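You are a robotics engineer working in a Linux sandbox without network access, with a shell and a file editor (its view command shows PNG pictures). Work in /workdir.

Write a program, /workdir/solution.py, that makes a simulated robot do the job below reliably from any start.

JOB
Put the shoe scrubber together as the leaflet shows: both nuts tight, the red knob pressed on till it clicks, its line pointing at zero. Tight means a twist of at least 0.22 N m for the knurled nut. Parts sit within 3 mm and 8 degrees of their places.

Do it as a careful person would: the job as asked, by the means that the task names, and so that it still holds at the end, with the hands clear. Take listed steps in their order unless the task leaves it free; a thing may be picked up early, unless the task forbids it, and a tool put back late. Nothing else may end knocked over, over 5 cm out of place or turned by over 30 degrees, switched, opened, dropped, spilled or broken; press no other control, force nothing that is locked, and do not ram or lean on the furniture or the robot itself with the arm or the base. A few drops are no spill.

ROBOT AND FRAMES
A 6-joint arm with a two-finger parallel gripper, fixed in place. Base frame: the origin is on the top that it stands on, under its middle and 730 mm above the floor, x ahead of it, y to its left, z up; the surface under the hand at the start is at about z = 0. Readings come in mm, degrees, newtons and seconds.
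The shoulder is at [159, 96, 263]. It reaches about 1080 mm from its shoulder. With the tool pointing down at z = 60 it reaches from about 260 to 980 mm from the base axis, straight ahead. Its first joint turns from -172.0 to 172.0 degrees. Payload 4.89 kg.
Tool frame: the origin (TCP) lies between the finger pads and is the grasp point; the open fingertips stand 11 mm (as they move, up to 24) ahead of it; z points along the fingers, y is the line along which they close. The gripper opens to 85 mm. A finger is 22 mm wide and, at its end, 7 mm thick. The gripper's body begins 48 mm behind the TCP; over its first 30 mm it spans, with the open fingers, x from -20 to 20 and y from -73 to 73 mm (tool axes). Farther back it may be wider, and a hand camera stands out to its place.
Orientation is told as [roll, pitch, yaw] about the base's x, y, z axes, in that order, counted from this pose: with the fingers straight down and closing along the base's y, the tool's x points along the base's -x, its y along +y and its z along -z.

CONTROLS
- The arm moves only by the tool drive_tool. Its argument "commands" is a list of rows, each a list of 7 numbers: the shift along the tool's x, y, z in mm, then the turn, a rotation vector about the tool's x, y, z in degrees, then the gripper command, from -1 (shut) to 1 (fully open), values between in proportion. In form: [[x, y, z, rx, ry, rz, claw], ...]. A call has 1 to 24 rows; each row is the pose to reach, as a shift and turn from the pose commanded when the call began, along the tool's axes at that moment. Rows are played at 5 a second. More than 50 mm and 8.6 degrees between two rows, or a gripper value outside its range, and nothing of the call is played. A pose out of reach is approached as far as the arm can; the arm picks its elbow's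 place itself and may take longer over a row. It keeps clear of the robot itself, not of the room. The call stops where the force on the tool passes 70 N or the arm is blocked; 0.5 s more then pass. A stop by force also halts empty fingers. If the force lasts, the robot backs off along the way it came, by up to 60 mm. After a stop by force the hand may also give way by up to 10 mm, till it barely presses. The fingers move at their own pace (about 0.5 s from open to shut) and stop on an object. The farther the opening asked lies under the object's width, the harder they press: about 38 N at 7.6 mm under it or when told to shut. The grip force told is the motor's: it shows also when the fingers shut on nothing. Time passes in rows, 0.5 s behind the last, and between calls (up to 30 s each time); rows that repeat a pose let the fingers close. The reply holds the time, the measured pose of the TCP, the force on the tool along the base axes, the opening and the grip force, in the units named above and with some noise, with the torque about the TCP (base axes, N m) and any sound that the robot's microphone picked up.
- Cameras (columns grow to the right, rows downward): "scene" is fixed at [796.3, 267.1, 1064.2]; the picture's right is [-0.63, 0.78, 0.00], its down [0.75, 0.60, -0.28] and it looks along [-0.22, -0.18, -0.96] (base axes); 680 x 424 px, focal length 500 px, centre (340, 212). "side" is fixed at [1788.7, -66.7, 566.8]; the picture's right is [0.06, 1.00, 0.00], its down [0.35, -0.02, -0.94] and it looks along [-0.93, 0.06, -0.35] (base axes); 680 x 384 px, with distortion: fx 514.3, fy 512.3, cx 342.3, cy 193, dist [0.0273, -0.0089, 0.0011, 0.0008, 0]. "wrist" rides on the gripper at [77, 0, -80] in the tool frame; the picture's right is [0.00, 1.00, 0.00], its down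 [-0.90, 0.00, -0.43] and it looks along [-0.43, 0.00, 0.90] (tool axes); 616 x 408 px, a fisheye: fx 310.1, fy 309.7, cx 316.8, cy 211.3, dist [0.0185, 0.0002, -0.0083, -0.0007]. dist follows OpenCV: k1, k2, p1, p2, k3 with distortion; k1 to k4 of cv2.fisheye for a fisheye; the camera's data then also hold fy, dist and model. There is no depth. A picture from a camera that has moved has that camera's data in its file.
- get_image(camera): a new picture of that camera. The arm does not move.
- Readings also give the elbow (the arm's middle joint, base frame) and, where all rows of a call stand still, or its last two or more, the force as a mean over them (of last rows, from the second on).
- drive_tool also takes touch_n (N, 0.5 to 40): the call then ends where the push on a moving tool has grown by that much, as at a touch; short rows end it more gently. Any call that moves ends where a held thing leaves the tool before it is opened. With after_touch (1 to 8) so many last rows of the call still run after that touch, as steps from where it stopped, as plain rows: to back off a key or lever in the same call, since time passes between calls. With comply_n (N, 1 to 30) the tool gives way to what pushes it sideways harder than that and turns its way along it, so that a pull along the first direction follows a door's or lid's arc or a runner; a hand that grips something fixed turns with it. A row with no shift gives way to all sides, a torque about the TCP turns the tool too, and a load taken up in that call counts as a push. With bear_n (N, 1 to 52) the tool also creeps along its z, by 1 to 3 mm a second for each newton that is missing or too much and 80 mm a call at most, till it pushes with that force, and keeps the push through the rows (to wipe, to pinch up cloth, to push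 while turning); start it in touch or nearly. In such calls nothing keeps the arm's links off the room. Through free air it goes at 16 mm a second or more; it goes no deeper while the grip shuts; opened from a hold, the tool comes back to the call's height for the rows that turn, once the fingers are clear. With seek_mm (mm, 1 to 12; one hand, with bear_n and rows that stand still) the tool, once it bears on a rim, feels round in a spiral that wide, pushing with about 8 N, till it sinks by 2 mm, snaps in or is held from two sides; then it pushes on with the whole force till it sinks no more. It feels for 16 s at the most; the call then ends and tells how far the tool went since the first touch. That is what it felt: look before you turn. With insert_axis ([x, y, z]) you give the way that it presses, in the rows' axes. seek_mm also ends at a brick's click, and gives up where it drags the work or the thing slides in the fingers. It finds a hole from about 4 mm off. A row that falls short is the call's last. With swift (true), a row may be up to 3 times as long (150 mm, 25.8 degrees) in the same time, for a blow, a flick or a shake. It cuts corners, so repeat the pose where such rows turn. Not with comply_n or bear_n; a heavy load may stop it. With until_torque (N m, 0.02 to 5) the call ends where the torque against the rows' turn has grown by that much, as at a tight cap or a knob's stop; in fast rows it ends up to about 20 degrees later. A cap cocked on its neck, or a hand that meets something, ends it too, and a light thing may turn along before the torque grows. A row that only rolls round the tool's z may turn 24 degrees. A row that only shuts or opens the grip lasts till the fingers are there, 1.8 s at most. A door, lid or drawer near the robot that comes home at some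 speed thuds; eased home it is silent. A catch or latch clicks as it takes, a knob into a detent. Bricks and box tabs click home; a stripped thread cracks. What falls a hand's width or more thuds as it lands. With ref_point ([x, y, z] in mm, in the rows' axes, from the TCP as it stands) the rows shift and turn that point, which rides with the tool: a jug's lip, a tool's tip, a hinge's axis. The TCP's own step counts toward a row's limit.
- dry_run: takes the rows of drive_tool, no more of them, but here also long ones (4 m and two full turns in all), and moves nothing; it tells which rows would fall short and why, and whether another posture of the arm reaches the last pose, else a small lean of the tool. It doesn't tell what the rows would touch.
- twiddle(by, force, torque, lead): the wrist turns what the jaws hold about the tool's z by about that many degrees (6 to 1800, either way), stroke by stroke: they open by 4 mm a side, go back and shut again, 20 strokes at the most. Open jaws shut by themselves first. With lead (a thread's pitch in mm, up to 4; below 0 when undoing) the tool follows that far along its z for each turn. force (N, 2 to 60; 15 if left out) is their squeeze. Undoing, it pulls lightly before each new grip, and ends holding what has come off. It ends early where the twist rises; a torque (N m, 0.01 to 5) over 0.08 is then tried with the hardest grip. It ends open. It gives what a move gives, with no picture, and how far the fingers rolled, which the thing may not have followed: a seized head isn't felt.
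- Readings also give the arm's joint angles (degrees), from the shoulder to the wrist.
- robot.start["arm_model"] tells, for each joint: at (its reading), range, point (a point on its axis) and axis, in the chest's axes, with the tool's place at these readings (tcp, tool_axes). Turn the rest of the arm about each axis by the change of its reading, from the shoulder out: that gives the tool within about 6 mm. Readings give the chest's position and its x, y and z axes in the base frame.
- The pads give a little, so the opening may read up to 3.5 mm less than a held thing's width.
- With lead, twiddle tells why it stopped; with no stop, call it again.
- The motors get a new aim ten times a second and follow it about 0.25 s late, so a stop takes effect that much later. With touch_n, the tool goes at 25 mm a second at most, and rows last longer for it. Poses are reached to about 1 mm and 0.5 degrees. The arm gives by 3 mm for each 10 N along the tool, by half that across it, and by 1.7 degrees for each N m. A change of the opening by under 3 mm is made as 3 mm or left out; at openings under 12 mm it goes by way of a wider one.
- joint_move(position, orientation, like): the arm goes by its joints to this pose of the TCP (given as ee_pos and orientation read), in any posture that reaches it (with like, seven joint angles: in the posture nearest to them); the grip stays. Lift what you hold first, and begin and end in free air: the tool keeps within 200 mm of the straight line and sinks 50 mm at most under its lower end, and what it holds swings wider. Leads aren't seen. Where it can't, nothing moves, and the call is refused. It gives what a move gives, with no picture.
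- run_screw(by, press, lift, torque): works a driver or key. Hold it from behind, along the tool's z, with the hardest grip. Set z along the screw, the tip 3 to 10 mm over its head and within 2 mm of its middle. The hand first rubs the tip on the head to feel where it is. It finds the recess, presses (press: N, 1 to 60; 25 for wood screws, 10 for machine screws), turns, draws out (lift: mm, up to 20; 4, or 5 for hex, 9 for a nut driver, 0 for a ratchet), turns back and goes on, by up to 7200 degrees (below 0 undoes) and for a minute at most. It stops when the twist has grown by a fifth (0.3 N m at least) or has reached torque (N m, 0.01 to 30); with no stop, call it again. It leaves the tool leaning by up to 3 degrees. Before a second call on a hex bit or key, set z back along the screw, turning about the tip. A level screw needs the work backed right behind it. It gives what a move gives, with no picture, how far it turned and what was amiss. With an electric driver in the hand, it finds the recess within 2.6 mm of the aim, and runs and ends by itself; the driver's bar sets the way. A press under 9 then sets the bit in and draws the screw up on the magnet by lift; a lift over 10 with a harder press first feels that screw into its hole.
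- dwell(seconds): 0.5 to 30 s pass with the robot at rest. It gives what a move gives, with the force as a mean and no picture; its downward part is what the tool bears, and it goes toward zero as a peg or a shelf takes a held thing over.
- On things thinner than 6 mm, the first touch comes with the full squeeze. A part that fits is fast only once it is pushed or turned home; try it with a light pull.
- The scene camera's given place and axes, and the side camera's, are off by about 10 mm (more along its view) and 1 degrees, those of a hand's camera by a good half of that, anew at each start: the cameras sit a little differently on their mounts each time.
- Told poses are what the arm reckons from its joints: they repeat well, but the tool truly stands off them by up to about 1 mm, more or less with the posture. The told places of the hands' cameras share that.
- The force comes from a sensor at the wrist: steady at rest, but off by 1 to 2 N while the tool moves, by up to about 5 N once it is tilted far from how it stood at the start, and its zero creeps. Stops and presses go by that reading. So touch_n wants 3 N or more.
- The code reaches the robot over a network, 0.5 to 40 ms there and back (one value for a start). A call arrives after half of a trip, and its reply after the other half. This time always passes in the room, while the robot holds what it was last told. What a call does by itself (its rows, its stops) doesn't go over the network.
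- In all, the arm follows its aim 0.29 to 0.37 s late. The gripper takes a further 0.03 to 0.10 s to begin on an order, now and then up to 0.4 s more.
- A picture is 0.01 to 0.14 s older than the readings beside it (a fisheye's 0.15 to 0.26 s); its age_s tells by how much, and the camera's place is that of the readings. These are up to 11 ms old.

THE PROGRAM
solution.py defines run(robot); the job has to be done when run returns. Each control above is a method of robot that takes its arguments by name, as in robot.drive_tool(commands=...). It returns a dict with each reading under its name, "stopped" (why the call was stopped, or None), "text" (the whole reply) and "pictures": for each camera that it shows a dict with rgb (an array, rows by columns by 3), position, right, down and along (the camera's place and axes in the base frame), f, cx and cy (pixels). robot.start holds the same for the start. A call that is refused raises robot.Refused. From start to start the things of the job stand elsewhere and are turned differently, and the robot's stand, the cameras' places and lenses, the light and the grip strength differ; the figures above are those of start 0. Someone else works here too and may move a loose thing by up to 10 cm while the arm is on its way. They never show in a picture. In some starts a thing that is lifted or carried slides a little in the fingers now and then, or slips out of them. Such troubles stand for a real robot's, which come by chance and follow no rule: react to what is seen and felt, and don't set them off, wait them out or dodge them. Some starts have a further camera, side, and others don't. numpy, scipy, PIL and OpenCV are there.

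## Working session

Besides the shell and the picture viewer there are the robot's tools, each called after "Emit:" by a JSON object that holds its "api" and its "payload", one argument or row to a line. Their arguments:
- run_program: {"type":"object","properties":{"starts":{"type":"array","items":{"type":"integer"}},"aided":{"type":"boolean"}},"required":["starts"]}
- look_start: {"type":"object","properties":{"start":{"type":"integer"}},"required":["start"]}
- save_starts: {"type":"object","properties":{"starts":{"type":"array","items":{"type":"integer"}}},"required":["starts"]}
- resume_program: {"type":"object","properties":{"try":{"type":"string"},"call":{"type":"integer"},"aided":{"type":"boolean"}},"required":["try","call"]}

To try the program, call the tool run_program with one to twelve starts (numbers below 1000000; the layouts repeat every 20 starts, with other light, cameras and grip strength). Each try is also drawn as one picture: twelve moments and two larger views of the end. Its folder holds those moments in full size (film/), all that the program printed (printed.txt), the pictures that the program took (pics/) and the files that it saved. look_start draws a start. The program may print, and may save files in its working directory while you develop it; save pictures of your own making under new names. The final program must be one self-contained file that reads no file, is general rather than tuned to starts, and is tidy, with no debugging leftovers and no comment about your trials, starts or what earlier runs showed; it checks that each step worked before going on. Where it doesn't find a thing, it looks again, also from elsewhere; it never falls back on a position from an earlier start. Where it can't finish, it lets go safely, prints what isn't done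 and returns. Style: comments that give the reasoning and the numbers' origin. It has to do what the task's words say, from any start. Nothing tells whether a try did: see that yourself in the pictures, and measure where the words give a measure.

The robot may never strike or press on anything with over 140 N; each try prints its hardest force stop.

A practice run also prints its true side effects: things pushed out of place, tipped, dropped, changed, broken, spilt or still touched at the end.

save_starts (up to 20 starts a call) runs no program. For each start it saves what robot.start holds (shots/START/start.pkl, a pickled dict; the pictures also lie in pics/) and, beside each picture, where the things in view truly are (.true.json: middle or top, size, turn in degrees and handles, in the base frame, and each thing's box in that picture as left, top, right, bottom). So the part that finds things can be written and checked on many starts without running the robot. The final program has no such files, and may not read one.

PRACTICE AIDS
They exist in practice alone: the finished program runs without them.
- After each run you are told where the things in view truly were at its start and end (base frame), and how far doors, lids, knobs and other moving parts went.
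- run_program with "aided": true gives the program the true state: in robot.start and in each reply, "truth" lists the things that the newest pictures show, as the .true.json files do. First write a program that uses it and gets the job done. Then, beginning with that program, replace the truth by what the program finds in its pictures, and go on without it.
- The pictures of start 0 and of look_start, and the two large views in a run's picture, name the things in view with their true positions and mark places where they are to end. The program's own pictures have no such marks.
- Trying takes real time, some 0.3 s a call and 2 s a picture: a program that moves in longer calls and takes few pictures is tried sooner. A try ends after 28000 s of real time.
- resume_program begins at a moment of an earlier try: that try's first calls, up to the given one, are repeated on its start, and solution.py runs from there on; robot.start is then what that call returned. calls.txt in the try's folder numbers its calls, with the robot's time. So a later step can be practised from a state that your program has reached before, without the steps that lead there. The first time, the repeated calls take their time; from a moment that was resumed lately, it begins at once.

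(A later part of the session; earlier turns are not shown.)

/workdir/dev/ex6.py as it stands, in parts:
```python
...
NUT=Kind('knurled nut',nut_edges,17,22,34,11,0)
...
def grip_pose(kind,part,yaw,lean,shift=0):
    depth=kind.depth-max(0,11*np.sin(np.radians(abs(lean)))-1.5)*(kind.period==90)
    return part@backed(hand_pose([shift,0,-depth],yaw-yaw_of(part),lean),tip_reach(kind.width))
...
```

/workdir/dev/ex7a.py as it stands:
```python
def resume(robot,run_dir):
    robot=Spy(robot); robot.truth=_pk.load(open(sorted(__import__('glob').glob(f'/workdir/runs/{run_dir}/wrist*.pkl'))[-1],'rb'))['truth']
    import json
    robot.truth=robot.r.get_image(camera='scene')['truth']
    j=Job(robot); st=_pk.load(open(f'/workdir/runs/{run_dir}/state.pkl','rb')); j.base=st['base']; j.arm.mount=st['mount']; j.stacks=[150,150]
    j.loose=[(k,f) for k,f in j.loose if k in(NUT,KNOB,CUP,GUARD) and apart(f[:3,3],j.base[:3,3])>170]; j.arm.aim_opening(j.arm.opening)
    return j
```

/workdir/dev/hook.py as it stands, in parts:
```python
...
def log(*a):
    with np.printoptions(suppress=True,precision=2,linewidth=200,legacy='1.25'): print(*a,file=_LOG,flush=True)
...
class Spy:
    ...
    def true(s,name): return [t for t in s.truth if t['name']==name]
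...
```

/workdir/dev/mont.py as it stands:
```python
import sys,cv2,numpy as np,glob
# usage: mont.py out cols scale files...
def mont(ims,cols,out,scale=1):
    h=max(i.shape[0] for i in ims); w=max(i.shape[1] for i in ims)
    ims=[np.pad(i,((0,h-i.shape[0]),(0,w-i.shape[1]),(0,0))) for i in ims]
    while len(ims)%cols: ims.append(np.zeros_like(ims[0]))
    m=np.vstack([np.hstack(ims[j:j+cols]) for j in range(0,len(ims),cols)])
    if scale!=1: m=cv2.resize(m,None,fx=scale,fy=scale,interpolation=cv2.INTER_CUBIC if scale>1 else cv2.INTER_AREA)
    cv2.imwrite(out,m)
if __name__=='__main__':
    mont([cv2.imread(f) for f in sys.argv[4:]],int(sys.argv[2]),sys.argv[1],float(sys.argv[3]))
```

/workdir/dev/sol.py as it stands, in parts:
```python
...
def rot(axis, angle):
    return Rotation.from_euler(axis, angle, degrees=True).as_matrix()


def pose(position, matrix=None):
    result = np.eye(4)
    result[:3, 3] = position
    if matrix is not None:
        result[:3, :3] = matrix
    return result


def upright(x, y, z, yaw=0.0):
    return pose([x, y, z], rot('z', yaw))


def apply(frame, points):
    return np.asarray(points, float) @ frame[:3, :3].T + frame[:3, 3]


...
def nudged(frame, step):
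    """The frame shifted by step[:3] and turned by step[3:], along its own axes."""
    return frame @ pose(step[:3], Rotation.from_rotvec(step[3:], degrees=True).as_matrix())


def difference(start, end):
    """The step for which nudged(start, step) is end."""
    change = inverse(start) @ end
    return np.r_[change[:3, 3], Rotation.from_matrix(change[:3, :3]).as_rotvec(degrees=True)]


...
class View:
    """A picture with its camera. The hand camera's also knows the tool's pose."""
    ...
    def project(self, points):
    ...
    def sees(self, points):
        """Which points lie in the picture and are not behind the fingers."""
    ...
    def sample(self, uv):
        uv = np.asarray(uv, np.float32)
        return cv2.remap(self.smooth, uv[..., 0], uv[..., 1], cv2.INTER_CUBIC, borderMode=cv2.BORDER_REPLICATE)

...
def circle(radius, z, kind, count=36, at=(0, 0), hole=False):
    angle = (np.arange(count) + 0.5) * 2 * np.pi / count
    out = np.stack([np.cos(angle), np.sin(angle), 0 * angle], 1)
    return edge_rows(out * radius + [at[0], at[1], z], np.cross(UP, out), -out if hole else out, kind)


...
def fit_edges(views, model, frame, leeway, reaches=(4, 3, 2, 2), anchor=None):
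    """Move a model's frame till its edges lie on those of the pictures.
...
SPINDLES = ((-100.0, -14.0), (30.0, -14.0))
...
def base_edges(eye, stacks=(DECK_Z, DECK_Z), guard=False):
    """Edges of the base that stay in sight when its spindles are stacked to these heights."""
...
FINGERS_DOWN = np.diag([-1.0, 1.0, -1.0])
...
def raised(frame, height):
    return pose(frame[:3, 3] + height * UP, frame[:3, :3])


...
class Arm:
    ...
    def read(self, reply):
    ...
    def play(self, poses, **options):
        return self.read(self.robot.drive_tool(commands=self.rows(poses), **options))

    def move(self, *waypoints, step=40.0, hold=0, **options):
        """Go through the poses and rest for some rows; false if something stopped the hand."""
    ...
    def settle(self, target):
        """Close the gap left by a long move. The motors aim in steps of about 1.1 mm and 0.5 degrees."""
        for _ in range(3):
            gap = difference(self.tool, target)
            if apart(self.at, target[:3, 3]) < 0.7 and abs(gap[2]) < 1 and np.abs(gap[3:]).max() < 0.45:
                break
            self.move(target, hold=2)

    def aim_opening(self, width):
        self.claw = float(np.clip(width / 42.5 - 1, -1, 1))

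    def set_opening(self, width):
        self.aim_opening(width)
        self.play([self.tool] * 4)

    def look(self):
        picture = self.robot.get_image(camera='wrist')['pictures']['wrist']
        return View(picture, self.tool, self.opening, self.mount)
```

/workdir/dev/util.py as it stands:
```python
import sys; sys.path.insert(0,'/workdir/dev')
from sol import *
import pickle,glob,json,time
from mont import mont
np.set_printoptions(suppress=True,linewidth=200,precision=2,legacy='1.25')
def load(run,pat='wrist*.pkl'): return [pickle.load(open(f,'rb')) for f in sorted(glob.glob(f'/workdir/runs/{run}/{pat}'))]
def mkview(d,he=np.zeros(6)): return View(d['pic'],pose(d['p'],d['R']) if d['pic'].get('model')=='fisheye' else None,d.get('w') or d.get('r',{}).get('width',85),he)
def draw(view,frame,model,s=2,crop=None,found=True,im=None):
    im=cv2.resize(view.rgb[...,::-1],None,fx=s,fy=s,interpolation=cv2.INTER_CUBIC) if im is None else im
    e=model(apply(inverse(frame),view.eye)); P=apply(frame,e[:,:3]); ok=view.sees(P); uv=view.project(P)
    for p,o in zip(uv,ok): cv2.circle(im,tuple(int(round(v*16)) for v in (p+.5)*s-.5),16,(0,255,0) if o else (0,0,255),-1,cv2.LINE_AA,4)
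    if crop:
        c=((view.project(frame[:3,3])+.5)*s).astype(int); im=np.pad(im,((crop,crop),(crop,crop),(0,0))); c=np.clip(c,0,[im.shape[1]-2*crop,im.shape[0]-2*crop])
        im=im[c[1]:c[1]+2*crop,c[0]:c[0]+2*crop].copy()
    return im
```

```bash
cd /workdir; grep -v '^  #' runs/014_start0/log.txt | cut -c1-220; grep -i 'click\|sound\|crack\|thud' runs/014_start0/log.txt | cut -c1-400
```

```text
[561.82  66.97   0.25] 58.81747058545054 0.9297297297297298
TQ 2 1.9002352660478514 [0.68, -0.07, 0.08] ['mean force']
TQ 4 3.7001074106991965 [0.7, -0.08, -0.02] ['mean force']
TQ 6 5.799770106667608 [0.53, -0.21, 0.07] ['mean force']
TQ 8 8.00038467738562 [-0.47, 0.03, 0.31] ['mean force']
TQ 10 9.899949486808426 [-0.35, 0.11, 0.34] ['mean force']
TQ 12 12.000104847178566 [0.6, -0.17, 0.1] ['mean force']
TQ 14 13.999861642262525 [-0.29, 0.08, 0.36] ['mean force']
TQ 16 15.999724293546436 [0.44, 0.04, 0.25] ['mean force']
TQ 18 18.100255950758402 [0.23, 0.14, 0.13] ['mean force']
TQ 20 20.200003655649237 [0.21, 0.0, 0.31] ['mean force']
TQ 22 21.699855551598702 [0.31, 0.04, 0.18] ['mean force']
TRUE [([522.0, -26.0, 161.0], 126.0, 0, [150.0, 172.0]), ([589.0, 85.0, 161.0], 28.0, 0, [150.0, 172.0])]
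plan splash guard 4 318.0 0 True
base local [-0.57  0.34  0.01 -0.   -0.   -0.05] 0.5476190476190477 42
GUARD [-0.2   0.46 -0.13  0.02  0.07  0.03] [-1.2 -1.1  3.8] [0.47, -0.1, 0.0]
TRUE [([491.0, 69.0, 113.0], -121.0, 0, [58.0, 168.0])]
plan speed knob 9 345 0 True
speed knob fit [374.38 421.78  19.52] 151.2687997628464 0.8157894736842105 true [374. 422.  20.] 152.0
held shift [ 1.37 -0.13 -0.05 -0.    0.    3.21] 0.4230769230769231
base local [ 0.01 -0.43 -0.01  0.   -0.   -0.01] 0.8901098901098901 91
held shift [ 0.2  -0.2  -0.06  0.   -0.    1.  ] 0.7
KNOB [ 0.27 -0.21  1.4  -0.12  0.01 -0.08] [0.3 0.1 1.2] [0.02, 0.03, 0.0]
PRESS 2 [ 0.37 -0.39  1.3 ] [-0.37 -0.02  5.  ]
PRESS 4 [ 0.4 -0.5  1.2] [-2.43 -2.21 14.14]
PRESS 6 [ 0.38 -0.57  1.11] [-3.97 -1.3  25.29]
PRESS 8 [ 0.21 -0.45  0.02] [-9.73 -2.41 41.88]
PRESS 10 [  0.78  -0.4  -13.69] [-3.5  -1.06 31.03]
PRESS 12 [  0.89  -0.42 -13.69] [-1.98  0.22 22.7 ]
PRESS 14 [  0.88  -0.39 -13.69] [ 1.78  2.31 19.53]
PRESS 16 [  0.89  -0.46 -13.69] [ 1.93  2.28 21.59]
PRESS 18 [  0.89  -0.47 -13.69] [ 2.54  4.11 25.96]
PRESS 20 [  0.9   -0.5  -13.69] [ 0.85  5.89 37.25]
PRESS 22 [  0.9   -0.5  -13.79] [-2.75  7.15 53.01]
TRUE [([660.0, 152.0, 70.0], 60.0, 0, [60.0, 80.0])]
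plan soap cup 7 30 0 True
MOVED soap cup [319. 311.  50.] [324. 322.  50.]
soap cup fit [323.36 322.15  50.25] 125.00000000987724 0.9625 true [324. 322.  50.] 125.00000000000001
held shift [ 0.63  0.57 -0.07  0.01 -0.01 -0.  ] 0.6229508196721312
base local [ 0.22 -0.12 -0.02  0.    0.   -0.05] 0.7741935483870968 62
held shift [-0.26 -0.44  0.06  0.    0.    0.  ] 0.6779661016949152
CUP [ 0.18  0.22 -0.18 -0.23 -0.11 -0.21] [ 0.3 -0.1  1. ] [0.06, 0.02, 0.0]
TRUE [([591.0, 195.0, 81.0], -31.0, 0, [58.0, 104.0])]
```

```bash
cd /workdir; grep -n -A32 'plan speed knob' runs/014_start0/log.txt | grep '#' | cut -c1-230; python3 - <<'E'
import sys; sys.path.insert(0,'dev')
from util import *
D=load('014_start0'); print(len(D))
mont([d['pic']['rgb'][...,::-1].copy() for d in D[2:14]],4,'tmp/m.png',0.8)
E
```

```text
58-  #40 drive 17  t 709.3 [421.4, 408.8, 137.0] [-0.1, -0.2, -14.9] F [0.38, -0.23, 0.03] Tz 0.0 w 85.1 0.1 j6 49.3  
59-  #41 PIC wrist009
60-  #42 drive 6  t 711.2 [373.5, 421.6, 65.4] [0.1, 0.2, -15.0] F [0.5, -0.25, 0.11] Tz 0.01 w 54.0 0.0 j6 53.5  
61-  #43 PIC wrist010
63-  #44 drive 5 {'touch_n': 10} t 713.2 [374.9, 421.7, 32.1] [0.0, 0.2, -15.0] F [-0.4, -0.6, 1.3] Tz -0.04 w 54.4 0.5 j6 53.4  
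64-  #45 drive 4  t 714.8 [375.7, 421.6, 35.3] [-0.3, -0.1, -15.1] F [-0.15, -1.95, 7.3] Tz -0.03 w 31.7 38.0 j6 53.7  
65-  #46 drive 8  t 717.0 [374.9, 422.2, 81.8] [-0.1, 0.1, -15.0] F [-0.18, -0.31, -0.87] Tz -0.02 w 31.7 37.7 j6 53.6  
66-  #47 PIC wrist011
68-  #48 drive 23  t 722.3 [658.3, 149.7, 117.4] [-0.2, -0.1, -110.8] F [0.44, -0.24, -0.11] Tz 0.0 w 31.7 38.1 j6 112.3  
69-  #49 drive 3  t 723.6 [658.2, 149.5, 116.2] [-0.2, -0.2, -110.8] F [0.09, -0.32, 0.03] Tz 0.0 w 31.7 38.2 j6 112.3  
70-  #50 PIC wrist012
73-  #51 drive 3  t 724.8 [659.1, 148.5, 116.3] [-0.6, 0.1, -111.9] F [0.08, -0.03, -0.23] Tz -0.01 w 31.7 38.1 j6 113.1  
74-  #52 drive 3  t 726.1 [658.4, 149.5, 115.1] [-0.2, -0.1, -111.9] F [0.19, -0.04, -0.49] Tz 0.01 w 31.7 37.7 j6 113.4  
75-  #53 drive 11 {'touch_n': 5} t 728.9 [658.9, 149.4, 96.6] [-0.2, -0.1, -111.9] F [0.3, 0.1, 1.2] Tz 0.0 w 31.7 38.1 j6 113.4 STOP stopped in row 11: the force on the tool changed by as much as was asked; the commanded pose now
77-  #54 PIC wrist013
78-  #55 drive 4  t 730.4 [659.1, 149.4, 96.5] [-0.2, -0.1, -111.9] F [-0.37, -0.02, 5.0] Tz 0.0 w 31.7 37.9 j6 113.4  
80-  #56 drive 4  t 731.8 [659.2, 149.4, 96.4] [-0.1, -0.2, -111.9] F [-2.43, -2.21, 14.14] Tz 0.0 w 31.7 38.1 j6 113.4  
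82-  #57 drive 4  t 733.2 [659.2, 149.3, 96.3] [0.0, 0.0, -111.9] F [-3.97, -1.3, 25.29] Tz 0.01 w 31.7 37.7 j6 113.3  
84-  #58 drive 4  t 734.7 [659.0, 149.2, 95.2] [0.0, 0.1, -111.8] F [-9.73, -2.41, 41.88] Tz 0.04 w 31.7 38.2 j6 113.2  {'heard': 'snap'}
86-  #59 drive 4  t 736.1 [659.3, 149.7, 81.5] [-0.1, 0.1, -111.4] F [-3.5, -1.06, 31.03] Tz 0.21 w 31.7 36.9 j6 112.9  
88-  #60 drive 4  t 737.6 [659.4, 149.8, 81.5] [-0.2, 0.0, -111.5] F [-1.98, 0.22, 22.7] Tz 0.45 w 31.7 37.7 j6 113.0  
22
```

View /workdir/tmp/m.png

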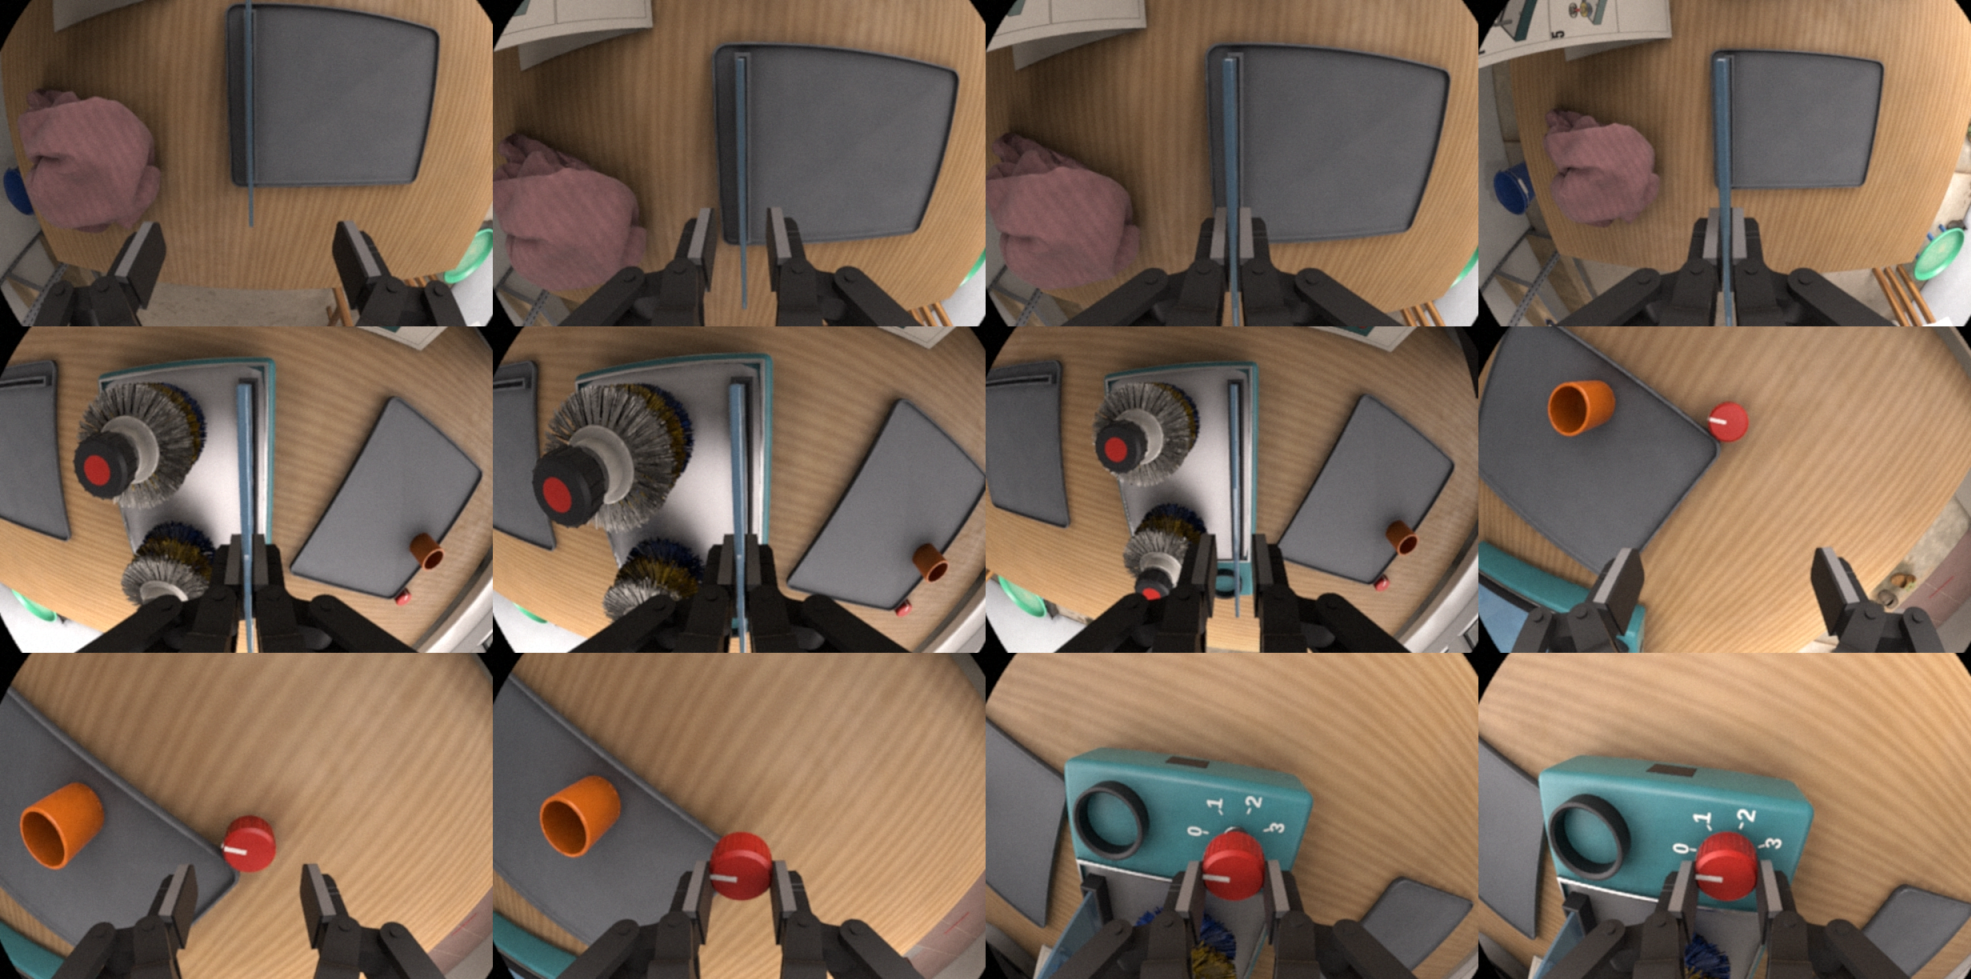

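```bash
cd /workdir
cat > dev/ex8.py <<'E'
def run(robot):
    j=resume(robot,'012_start0'); a=j.arm; robot=j.robot
    v=a.look(); F=fit_edges([v],lambda e:base_edges(e,j.stacks),j.base,[3,3,.5,.05,.05,1]); j.base=F.frame; log(F.at,F.yaw,F.share)
    def yaw(): a.look(); return [(t['yaw'],t['foot_top_z']) for t in robot.true(NUT.name) if t['centre'][2]>100], robot.true('scrubber base')[0]['yaw']
    G=grip_pose(NUT,j.base@upright(*SPINDLES[1],172),0,0); a.aim_opening(50)
    a.move(G,step=10); a.settle(G); log(yaw())
    for tq in(.2,.3,.3,.4,.5,.6,.8,1.0,1.3):
        r=a.read(robot.twiddle(by=120,force=15,torque=tq,lead=1.25)); a.aim_opening(50); log('TW',tq,r['stopped'],r.get('heard'),r['fingers rolled'],yaw()); a.settle(G)
    a.move(raised(G,50))
    G=grip_pose(NUT,j.base@upright(*SPINDLES[0],172),0,0); a.move(raised(G,50),G,step=20); a.settle(G); log(yaw())
    for tq in(.15,.25,.35,.45,.6,.8):
        a.set_opening(0); T=a.tool; z0=a.reply['wrist_torque'][2]
        a.play([nudged(T,[0,0,0,0,0,d]) for d in range(1,25)],until_torque=tq); r=a.reply; d=difference(T,a.tool)[5]
        a.set_opening(50); log('OWN',tq,z0,(r['stopped'] or '')[:70],d,r['wrist_torque'],r.get('heard'),yaw()); a.settle(G)
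E
cat dev/sol.py dev/hook.py dev/ex2.py dev/ex6.py dev/ex7a.py dev/ex8.py > solution.py
```

```text
(no output)
```

Emit:
{"api": "resume_program", "payload": {
  "try": "013_start0",
  "call": 211,
  "aided": true
}}

```text
start 0: the program ran to its end; ended at 846 s after 66 calls; force stops 0; side effects: none; picture: runs/015_start0/film.png
truly, at the start (base frame, mm): scrubber base middle [563.0, 67.0, 82.0], turned 59.0 degrees; seal collar middle [401.0, 193.0, 11.0], turned 135.0 degrees; blue brush disc middle [817.0, -221.0, 17.0], turned 150.0 degrees; yellow brush disc middle [807.0, -75.0, 17.0], turned 130.0 degrees; white brush disc middle [312.0, 152.0, 17.0], turned 145.0 degrees; seal collar middle [474.0, 235.0, 11.0], turned -11.0 degrees; blue brush disc middle [252.0, 239.0, 17.0], turned 110.0 degrees; yellow brush disc middle [739.0, -150.0, 17.0], turned 143.0 degrees; white brush disc middle [886.0, -146.0, 17.0], turned 116.0 degrees; splash guard middle [716.0, -254.0, 59.0], turned 138.0 degrees; soap cup middle [319.0, 311.0, 27.0], turned 125.0 degrees; knurled nut middle [360.0, 252.0, 15.0], turned 125.0 degrees; knurled nut middle [414.0, 340.0, 15.0], turned 62.0 degrees; speed knob middle [374.0, 422.0, 10.0], turned 152.0 degrees; shoe scrubber leaflet middle [335.0, -169.0, 133.0], turned 141.0 degrees; pink t-shirt middle [610.0, -467.0, 46.0], its own corners (two of the hem, then the upper outer ends) [[511.0, -506.0, 2.0], [546.0, -497.0, 2.0], [570.0, -563.0, 31.0], [561.0, -553.0, 4.0]], the middle of its top edge [667.0, -440.0, 79.0], 12% lying open
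truly, at the end (base frame, mm): scrubber base middle [561.0, 67.0, 82.0], turned 59.0 degrees; seal collar middle [589.0, 86.0, 65.0], turned 148.0 degrees; blue brush disc middle [589.0, 85.0, 85.0], turned 148.0 degrees; yellow brush disc middle [589.0, 85.0, 111.0], turned 146.0 degrees; white brush disc middle [521.0, -26.0, 137.0], turned 151.0 degrees; seal collar middle [521.0, -26.0, 65.0], turned -29.0 degrees; blue brush disc middle [521.0, -26.0, 85.0], turned 61.0 degrees; yellow brush disc middle [521.0, -26.0, 111.0], turned 148.0 degrees; white brush disc middle [589.0, 85.0, 137.0], turned 149.0 degrees; splash guard middle [716.0, -254.0, 59.0], turned 138.0 degrees; soap cup middle [319.0, 311.0, 27.0], turned 125.0 degrees; knurled nut middle [521.0, -26.0, 161.0], turned 110.0 degrees; knurled nut middle [589.0, 85.0, 161.0], turned -2.0 degrees; speed knob middle [374.0, 422.0, 10.0], turned 152.0 degrees; shoe scrubber leaflet middle [335.0, -169.0, 133.0], turned 141.0 degrees; dark brush tray middle [791.0, -171.0, 9.0], turned 138.0 degrees
```

```bash
cd /workdir; grep -v '^  #' runs/015_start0/log.txt | cut -c1-250
```

```text
[561.8   66.99   0.24] 58.8063814577625 0.9081081081081082
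([(126.0, [150.0, 172.0]), (20.0, [150.0, 172.0])], 59.0)
TW 0.2 the twist at the wrist rose to the torque asked for None 0.0 ([(126.0, [150.0, 172.0]), (17.0, [150.0, 172.0])], 59.0)
TW 0.3 the twist at the wrist rose to the torque asked for None 0.0 ([(126.0, [150.0, 172.0]), (12.0, [150.0, 172.0])], 59.0)
TW 0.3 the twist at the wrist rose to the torque asked for None 0.0 ([(126.0, [150.0, 172.0]), (14.0, [150.0, 172.0])], 59.0)
TW 0.4 the twist at the wrist rose to the torque asked for None 0.0 ([(126.0, [150.0, 172.0]), (7.0, [150.0, 172.0])], 59.0)
TW 0.5 the twist at the wrist rose to the torque asked for None 0.0 ([(126.0, [150.0, 172.0]), (6.0, [150.0, 172.0])], 59.0)
TW 0.6 the twist at the wrist rose to the torque asked for None 48.0 ([(126.0, [150.0, 172.0]), (4.0, [150.0, 172.0])], 59.0)
TW 0.8 None None 120.0 ([(126.0, [150.0, 172.0]), (2.0, [150.0, 172.0])], 59.0)
TW 1.0 None None 120.0 ([(126.0, [150.0, 172.0]), (-1.0, [150.0, 172.0])], 59.0)
TW 1.3 None None 120.0 ([(126.0, [150.0, 172.0]), (-2.0, [150.0, 172.0])], 59.0)
([(126.0, [150.0, 172.0]), (-2.0, [150.0, 172.0])], 59.0)
OWN 0.15 0.11 stopped in row 3: the torque grew by the amount asked; the commanded p 0.40026037686596866 [-0.01, 0.06, -0.04] None ([(125.0, [150.0, 172.0]), (-2.0, [150.0, 172.0])], 59.0)
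OWN 0.25 0.24 stopped in row 3: the torque grew by the amount asked; the commanded p 0.8999997715350446 [0.45, 0.0, -0.18] None ([(124.0, [150.0, 172.0]), (-2.0, [150.0, 172.0])], 59.0)
OWN 0.35 0.13 stopped in row 14: the torque grew by the amount asked; the commanded  11.199965882883626 [-0.11, 0.05, -0.35] None ([(114.0, [150.0, 172.0]), (-2.0, [150.0, 172.0])], 59.0)
OWN 0.45 -0.04  23.300072959633773 [0.01, 0.04, 0.47] None ([(112.0, [150.0, 172.0]), (-2.0, [150.0, 172.0])], 59.0)
OWN 0.6 -0.34 stopped in row 4: the torque grew by the amount asked; the commanded p 0.899993146122322 [-0.23, -0.01, 0.04] None ([(112.0, [150.0, 172.0]), (-2.0, [150.0, 172.0])], 59.0)
OWN 0.8 -0.17  22.800177857792306 [-0.31, 0.19, 0.44] None ([(110.0, [150.0, 172.0]), (-2.0, [150.0, 172.0])], 59.0)
```

Emit:
{"api": "save_starts", "payload": {
  "starts": [20,21,22,23,24,25,26,27,28,29,30,31,32,33,34,35,36,37,38,39]
}}

```text
shots/20: start.pkl, pics/000_scene.true.json, pics/000_wrist.true.json, pics/000_side.true.json
shots/21: start.pkl, pics/000_scene.true.json, pics/000_wrist.true.json, pics/000_side.true.json
shots/22: start.pkl, pics/000_scene.true.json, pics/000_wrist.true.json, pics/000_side.true.json
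shots/23: start.pkl, pics/000_scene.true.json, pics/000_wrist.true.json, pics/000_side.true.json
shots/24: start.pkl, pics/000_scene.true.json, pics/000_wrist.true.json, pics/000_side.true.json
shots/25: start.pkl, pics/000_scene.true.json, pics/000_wrist.true.json, pics/000_side.true.json
shots/26: start.pkl, pics/000_scene.true.json, pics/000_wrist.true.json, pics/000_side.true.json
shots/27: start.pkl, pics/000_scene.true.json, pics/000_wrist.true.json, pics/000_side.true.json
shots/28: start.pkl, pics/000_scene.true.json, pics/000_wrist.true.json, pics/000_side.true.json
shots/29: start.pkl, pics/000_scene.true.json, pics/000_wrist.true.json, pics/000_side.true.json
shots/30: start.pkl, pics/000_scene.true.json, pics/000_wrist.true.json, pics/000_side.true.json
shots/31: start.pkl, pics/000_scene.true.json, pics/000_wrist.true.json, pics/000_side.true.json
shots/32: start.pkl, pics/000_scene.true.json, pics/000_wrist.true.json, pics/000_side.true.json
shots/33: start.pkl, pics/000_scene.true.json, pics/000_wrist.true.json, pics/000_side.true.json
shots/34: start.pkl, pics/000_scene.true.json, pics/000_wrist.true.json, pics/000_side.true.json
shots/35: start.pkl, pics/000_scene.true.json, pics/000_wrist.true.json, pics/000_side.true.json
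shots/36: start.pkl, pics/000_scene.true.json, pics/000_wrist.true.json, pics/000_side.true.json
shots/37: start.pkl, pics/000_scene.true.json, pics/000_wrist.true.json, pics/000_side.true.json
shots/38: start.pkl, pics/000_scene.true.json, pics/000_wrist.true.json, pics/000_side.true.json
shots/39: start.pkl, pics/000_scene.true.json, pics/000_wrist.true.json, pics/000_side.true.json
```

```bash
cd /workdir; cat >> dev/util.py <<'E'
def shot(s):
    st=pickle.load(open(f'/workdir/shots/{s}/start.pkl','rb')); out={}
    for cam,p in st['pictures'].items():
        T=json.load(open(f'/workdir/shots/{s}/pics/000_{cam}.true.json')); T=T if isinstance(T,list) else T['things']
        tool=pose(st['ee_pos'],rot('xyz',st['orientation'])@FINGERS_DOWN) if cam=='wrist' else None
        out[cam]=(View(p,tool),T)
    return out
def true_frame(t): return upright(*t['centre'][:2],0 if t['name']=='scrubber base' else t['foot_top_z'][1],t['yaw'])
E
python3 - <<'E'
import sys; sys.path.insert(0,'dev')
from util import *
for s in (0,20,3,23,16,36):
    S=shot(s); T={(t['name'],tuple(t['centre'])) for v,TT in S.values() for t in TT if t['name'] in('scrubber base','speed knob')}
    print(s,sorted(T),S['scene'][0].eye,S['scene'][0].focal,list(S),S['scene'][0].dist, S['scene'][0].rgb.shape, S['wrist'][0].rgb.shape,S['wrist'][0].focal)
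ims=[shot(s)['wrist'][0].rgb[...,::-1].copy() for s in range(20,40)]
mont(ims,5,'tmp/m.png',0.62)
print([ (s,shot(s)['scene'][0].dist.tolist()) for s in range(40) if np.any(shot(s)['scene'][0].dist)], {shot(s)['wrist'][0].fisheye for s in range(40)})
E
```

```text
0 [('scrubber base', (563.0, 67.0, 82.0)), ('speed knob', (374.0, 422.0, 10.0))] [ 796.3  267.1 1064.2] [499.5 499.5] ['scene', 'wrist', 'side'] [0. 0. 0. 0.] (424, 680, 3) (408, 616, 3) [310.1 309.7]
20 [('scrubber base', (564.0, 65.0, 82.0)), ('speed knob', (375.0, 420.0, 10.0))] [ 716.8  273.7 1088.5] [582.5 582.5] ['scene', 'wrist', 'side'] [0. 0. 0. 0.] (424, 680, 3) (408, 616, 3) [310.1 309.7]
3 [('scrubber base', (432.0, 440.0, 82.0)), ('speed knob', (44.0, 558.0, 10.0))] [ 593.6  692.1 1117.8] [519.8 519.8] ['scene', 'wrist', 'side'] [0. 0. 0. 0.] (424, 680, 3) (408, 616, 3) [310.1 309.7]
23 [('scrubber base', (432.0, 440.0, 82.0)), ('speed knob', (44.0, 558.0, 10.0))] [ 524.   865.3 1066.1] [582.5 582.5] ['scene', 'wrist', 'side'] [0. 0. 0. 0.] (424, 680, 3) (408, 616, 3) [310.1 309.7]
16 [('scrubber base', (515.0, 524.0, 82.0)), ('speed knob', (115.0, 680.0, 10.0))] [ 488.7  613.5 1128.4] [504.3 504.3] ['scene', 'wrist', 'side'] [0. 0. 0. 0.] (424, 680, 3) (408, 616, 3) [310.1 309.7]
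36 [('scrubber base', (517.0, 523.0, 82.0)), ('speed knob', (118.0, 679.0, 10.0))] [ 654.5  781.8 1077.2] [478.3 478.3] ['scene', 'wrist', 'side'] [0. 0. 0. 0.] (424, 680, 3) (408, 616, 3) [310.1 309.7]
[] {True}
```

View /workdir/tmp/m.png

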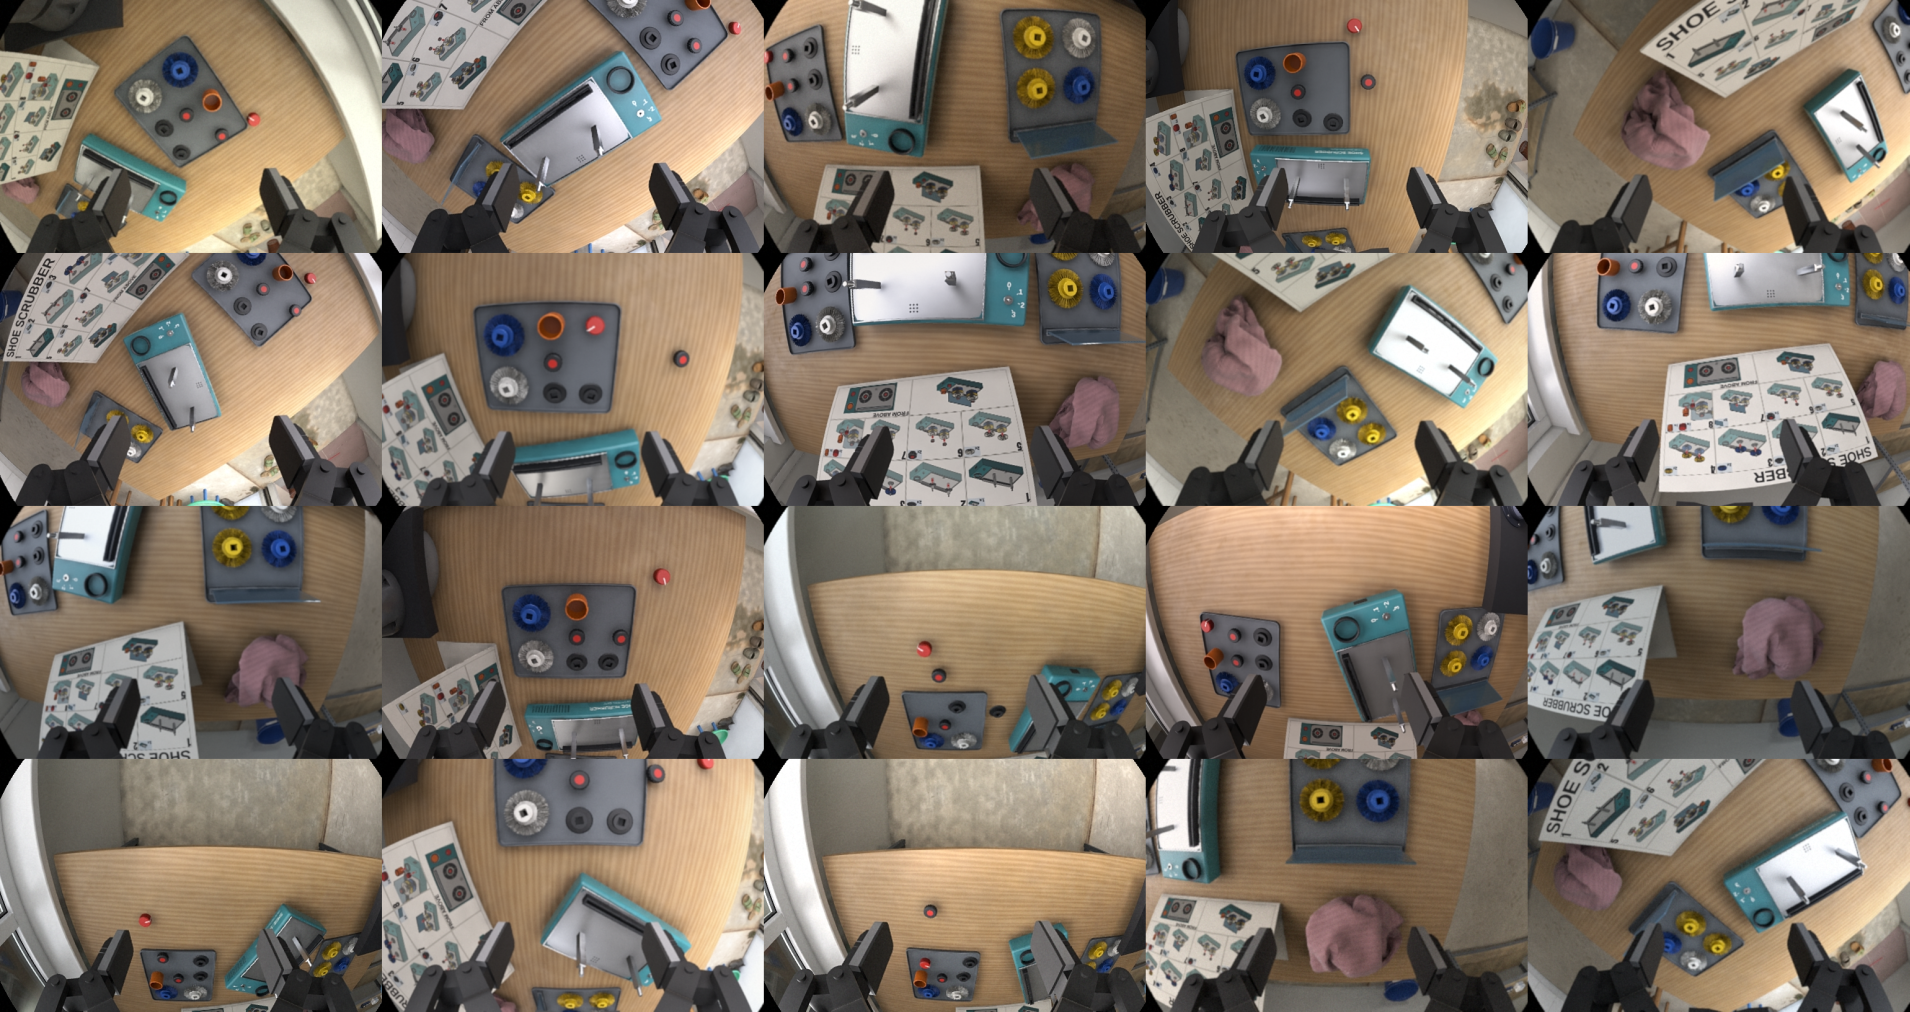

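```bash
cd /workdir; python3 - <<'E'
import sys; sys.path.insert(0,'dev')
from util import *
from collections import defaultdict
St=defaultdict(list)
def ring(f,r,dz): return apply(f,circle(r,dz,0,24)[:,:3])
for s in range(40):
    v,T=shot(s)['wrist']
    def add(k,P):
        ok=v.sees(P)
        if ok.mean()>.9 and np.degrees(np.arccos(((v.eye-P.mean(0))/np.linalg.norm(v.eye-P.mean(0)))[2]))<42:
            c=np.median(v.sample(v.project(P)[None])[0],0)+8; St[k].append([np.log(c[0]/c[1]),np.log(c[1]/c[2]),c.mean()-8])
    for t in T:
        f=true_frame(t) if 'foot_top_z' in t else None; n=t['name']
        if 'disc' in n: add(n+' hub',ring(f,14,-3)); add(n+' bri',ring(f,31,-16))
        if 'collar' in n: add(n,ring(f,16,-5)); add('round collar',ring(f,32,-14))
        if 'knob' in n: add(n,ring(f,8,0))
        if 'nut' in n: add(n,ring(f,2,0)); add('nut ring',ring(f,13,-2))
        if 'cup' in n: add(n,ring(f,16,-8))
        if 'guard' in n: add(n,apply(f,[[x,0,-z] for x in range(-80,81,20) for z in(10,30,50,70)]))
        if 'base' in n: add('teal',apply(f,[[x,y,57] for x in(90,145) for y in range(-20,11,5)])); add('deck',apply(f,[[x,-45,58] for x in range(-130,50,10)])); add('wood',apply(f,[[x,y,0] for x in(-220,220) for y in range(-60,61,10)]))
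        if 'shirt' in n: add(n,ring(upright(*t['centre']),30,20))
for k,a in sorted(St.items()):
    a=np.array(a); print(f'{k:24s}',len(a),'u',np.percentile(a[:,0],[0,10,50,90,100]),'v',np.percentile(a[:,1],[0,10,50,90,100]),'L',np.percentile(a[:,2],[0,10,50,90,100]).round())
E
```

```text
blue brush disc bri      17 u [-0.48 -0.46 -0.39 -0.33 -0.24] v [-0.69 -0.61 -0.56 -0.44 -0.29] L [30. 32. 42. 60. 74.]
blue brush disc hub      17 u [-0.63 -0.59 -0.44 -0.26 -0.22] v [-0.72 -0.68 -0.58 -0.47 -0.38] L [ 48.  58.  72. 101. 116.]
deck                     17 u [-0.04 -0.03  0.    0.02  0.05] v [-0.05 -0.04 -0.02  0.    0.01] L [103. 145. 184. 253. 255.]
knurled nut              28 u [0.02 0.09 0.52 0.92 1.09] v [-0.08 -0.05 -0.04  0.04  0.13] L [ 49.  58. 107. 144. 157.]
nut ring                 27 u [-0.04 -0.01  0.08  0.36  0.62] v [-0.09 -0.08 -0.03  0.03  0.07] L [ 47.  55.  83. 113. 137.]
pink t-shirt             4 u [0.24 0.25 0.27 0.3  0.3 ] v [-0.05 -0.04 -0.01  0.    0.01] L [ 84.  91. 111. 122. 126.]
round collar             36 u [-0.08 -0.07 -0.03  0.    0.21] v [-0.1  -0.09 -0.06  0.01  0.22] L [ 80.  91. 109. 133. 147.]
seal collar              38 u [-0.07 -0.06 -0.01  0.02  0.06] v [-0.1  -0.08 -0.06 -0.01  0.07] L [ 39.  45.  76. 104. 121.]
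soap cup                 9 u [0.18 0.2  0.45 0.62 0.7 ] v [0.11 0.31 0.45 0.83 0.97] L [51. 54. 61. 88. 92.]
speed knob               11 u [0.37 0.59 0.78 0.99 1.03] v [-0.03  0.    0.04  0.13  0.15] L [ 98. 105. 116. 139. 153.]
splash guard             8 u [-0.19 -0.17 -0.13 -0.05 -0.  ] v [-0.15 -0.13 -0.11 -0.06 -0.02] L [ 65.  66.  74.  93. 100.]
teal                     18 u [-0.56 -0.54 -0.46 -0.3  -0.25] v [-0.1  -0.09 -0.07 -0.03 -0.02] L [ 85.  89. 104. 144. 174.]
white brush disc bri     19 u [-0.03 -0.03  0.02  0.05  0.07] v [-0.02 -0.    0.02  0.06  0.11] L [ 71.  84. 102. 122. 135.]
white brush disc hub     19 u [-0.04 -0.02  0.02  0.04  0.08] v [-0.02  0.    0.01  0.06  0.1 ] L [103. 134. 164. 206. 228.]
wood                     13 u [-0.02 -0.01  0.12  0.16  0.17] v [-0.06 -0.05  0.19  0.27  0.29] L [ 80.  80. 111. 128. 149.]
yellow brush disc bri    23 u [0.09 0.16 0.22 0.26 0.27] v [0.56 0.98 1.13 1.29 1.5 ] L [44. 60. 69. 80. 97.]
yellow brush disc hub    20 u [0.13 0.15 0.19 0.25 0.26] v [1.01 1.09 1.27 1.45 1.53] L [ 88.  97. 108. 132. 141.]
```

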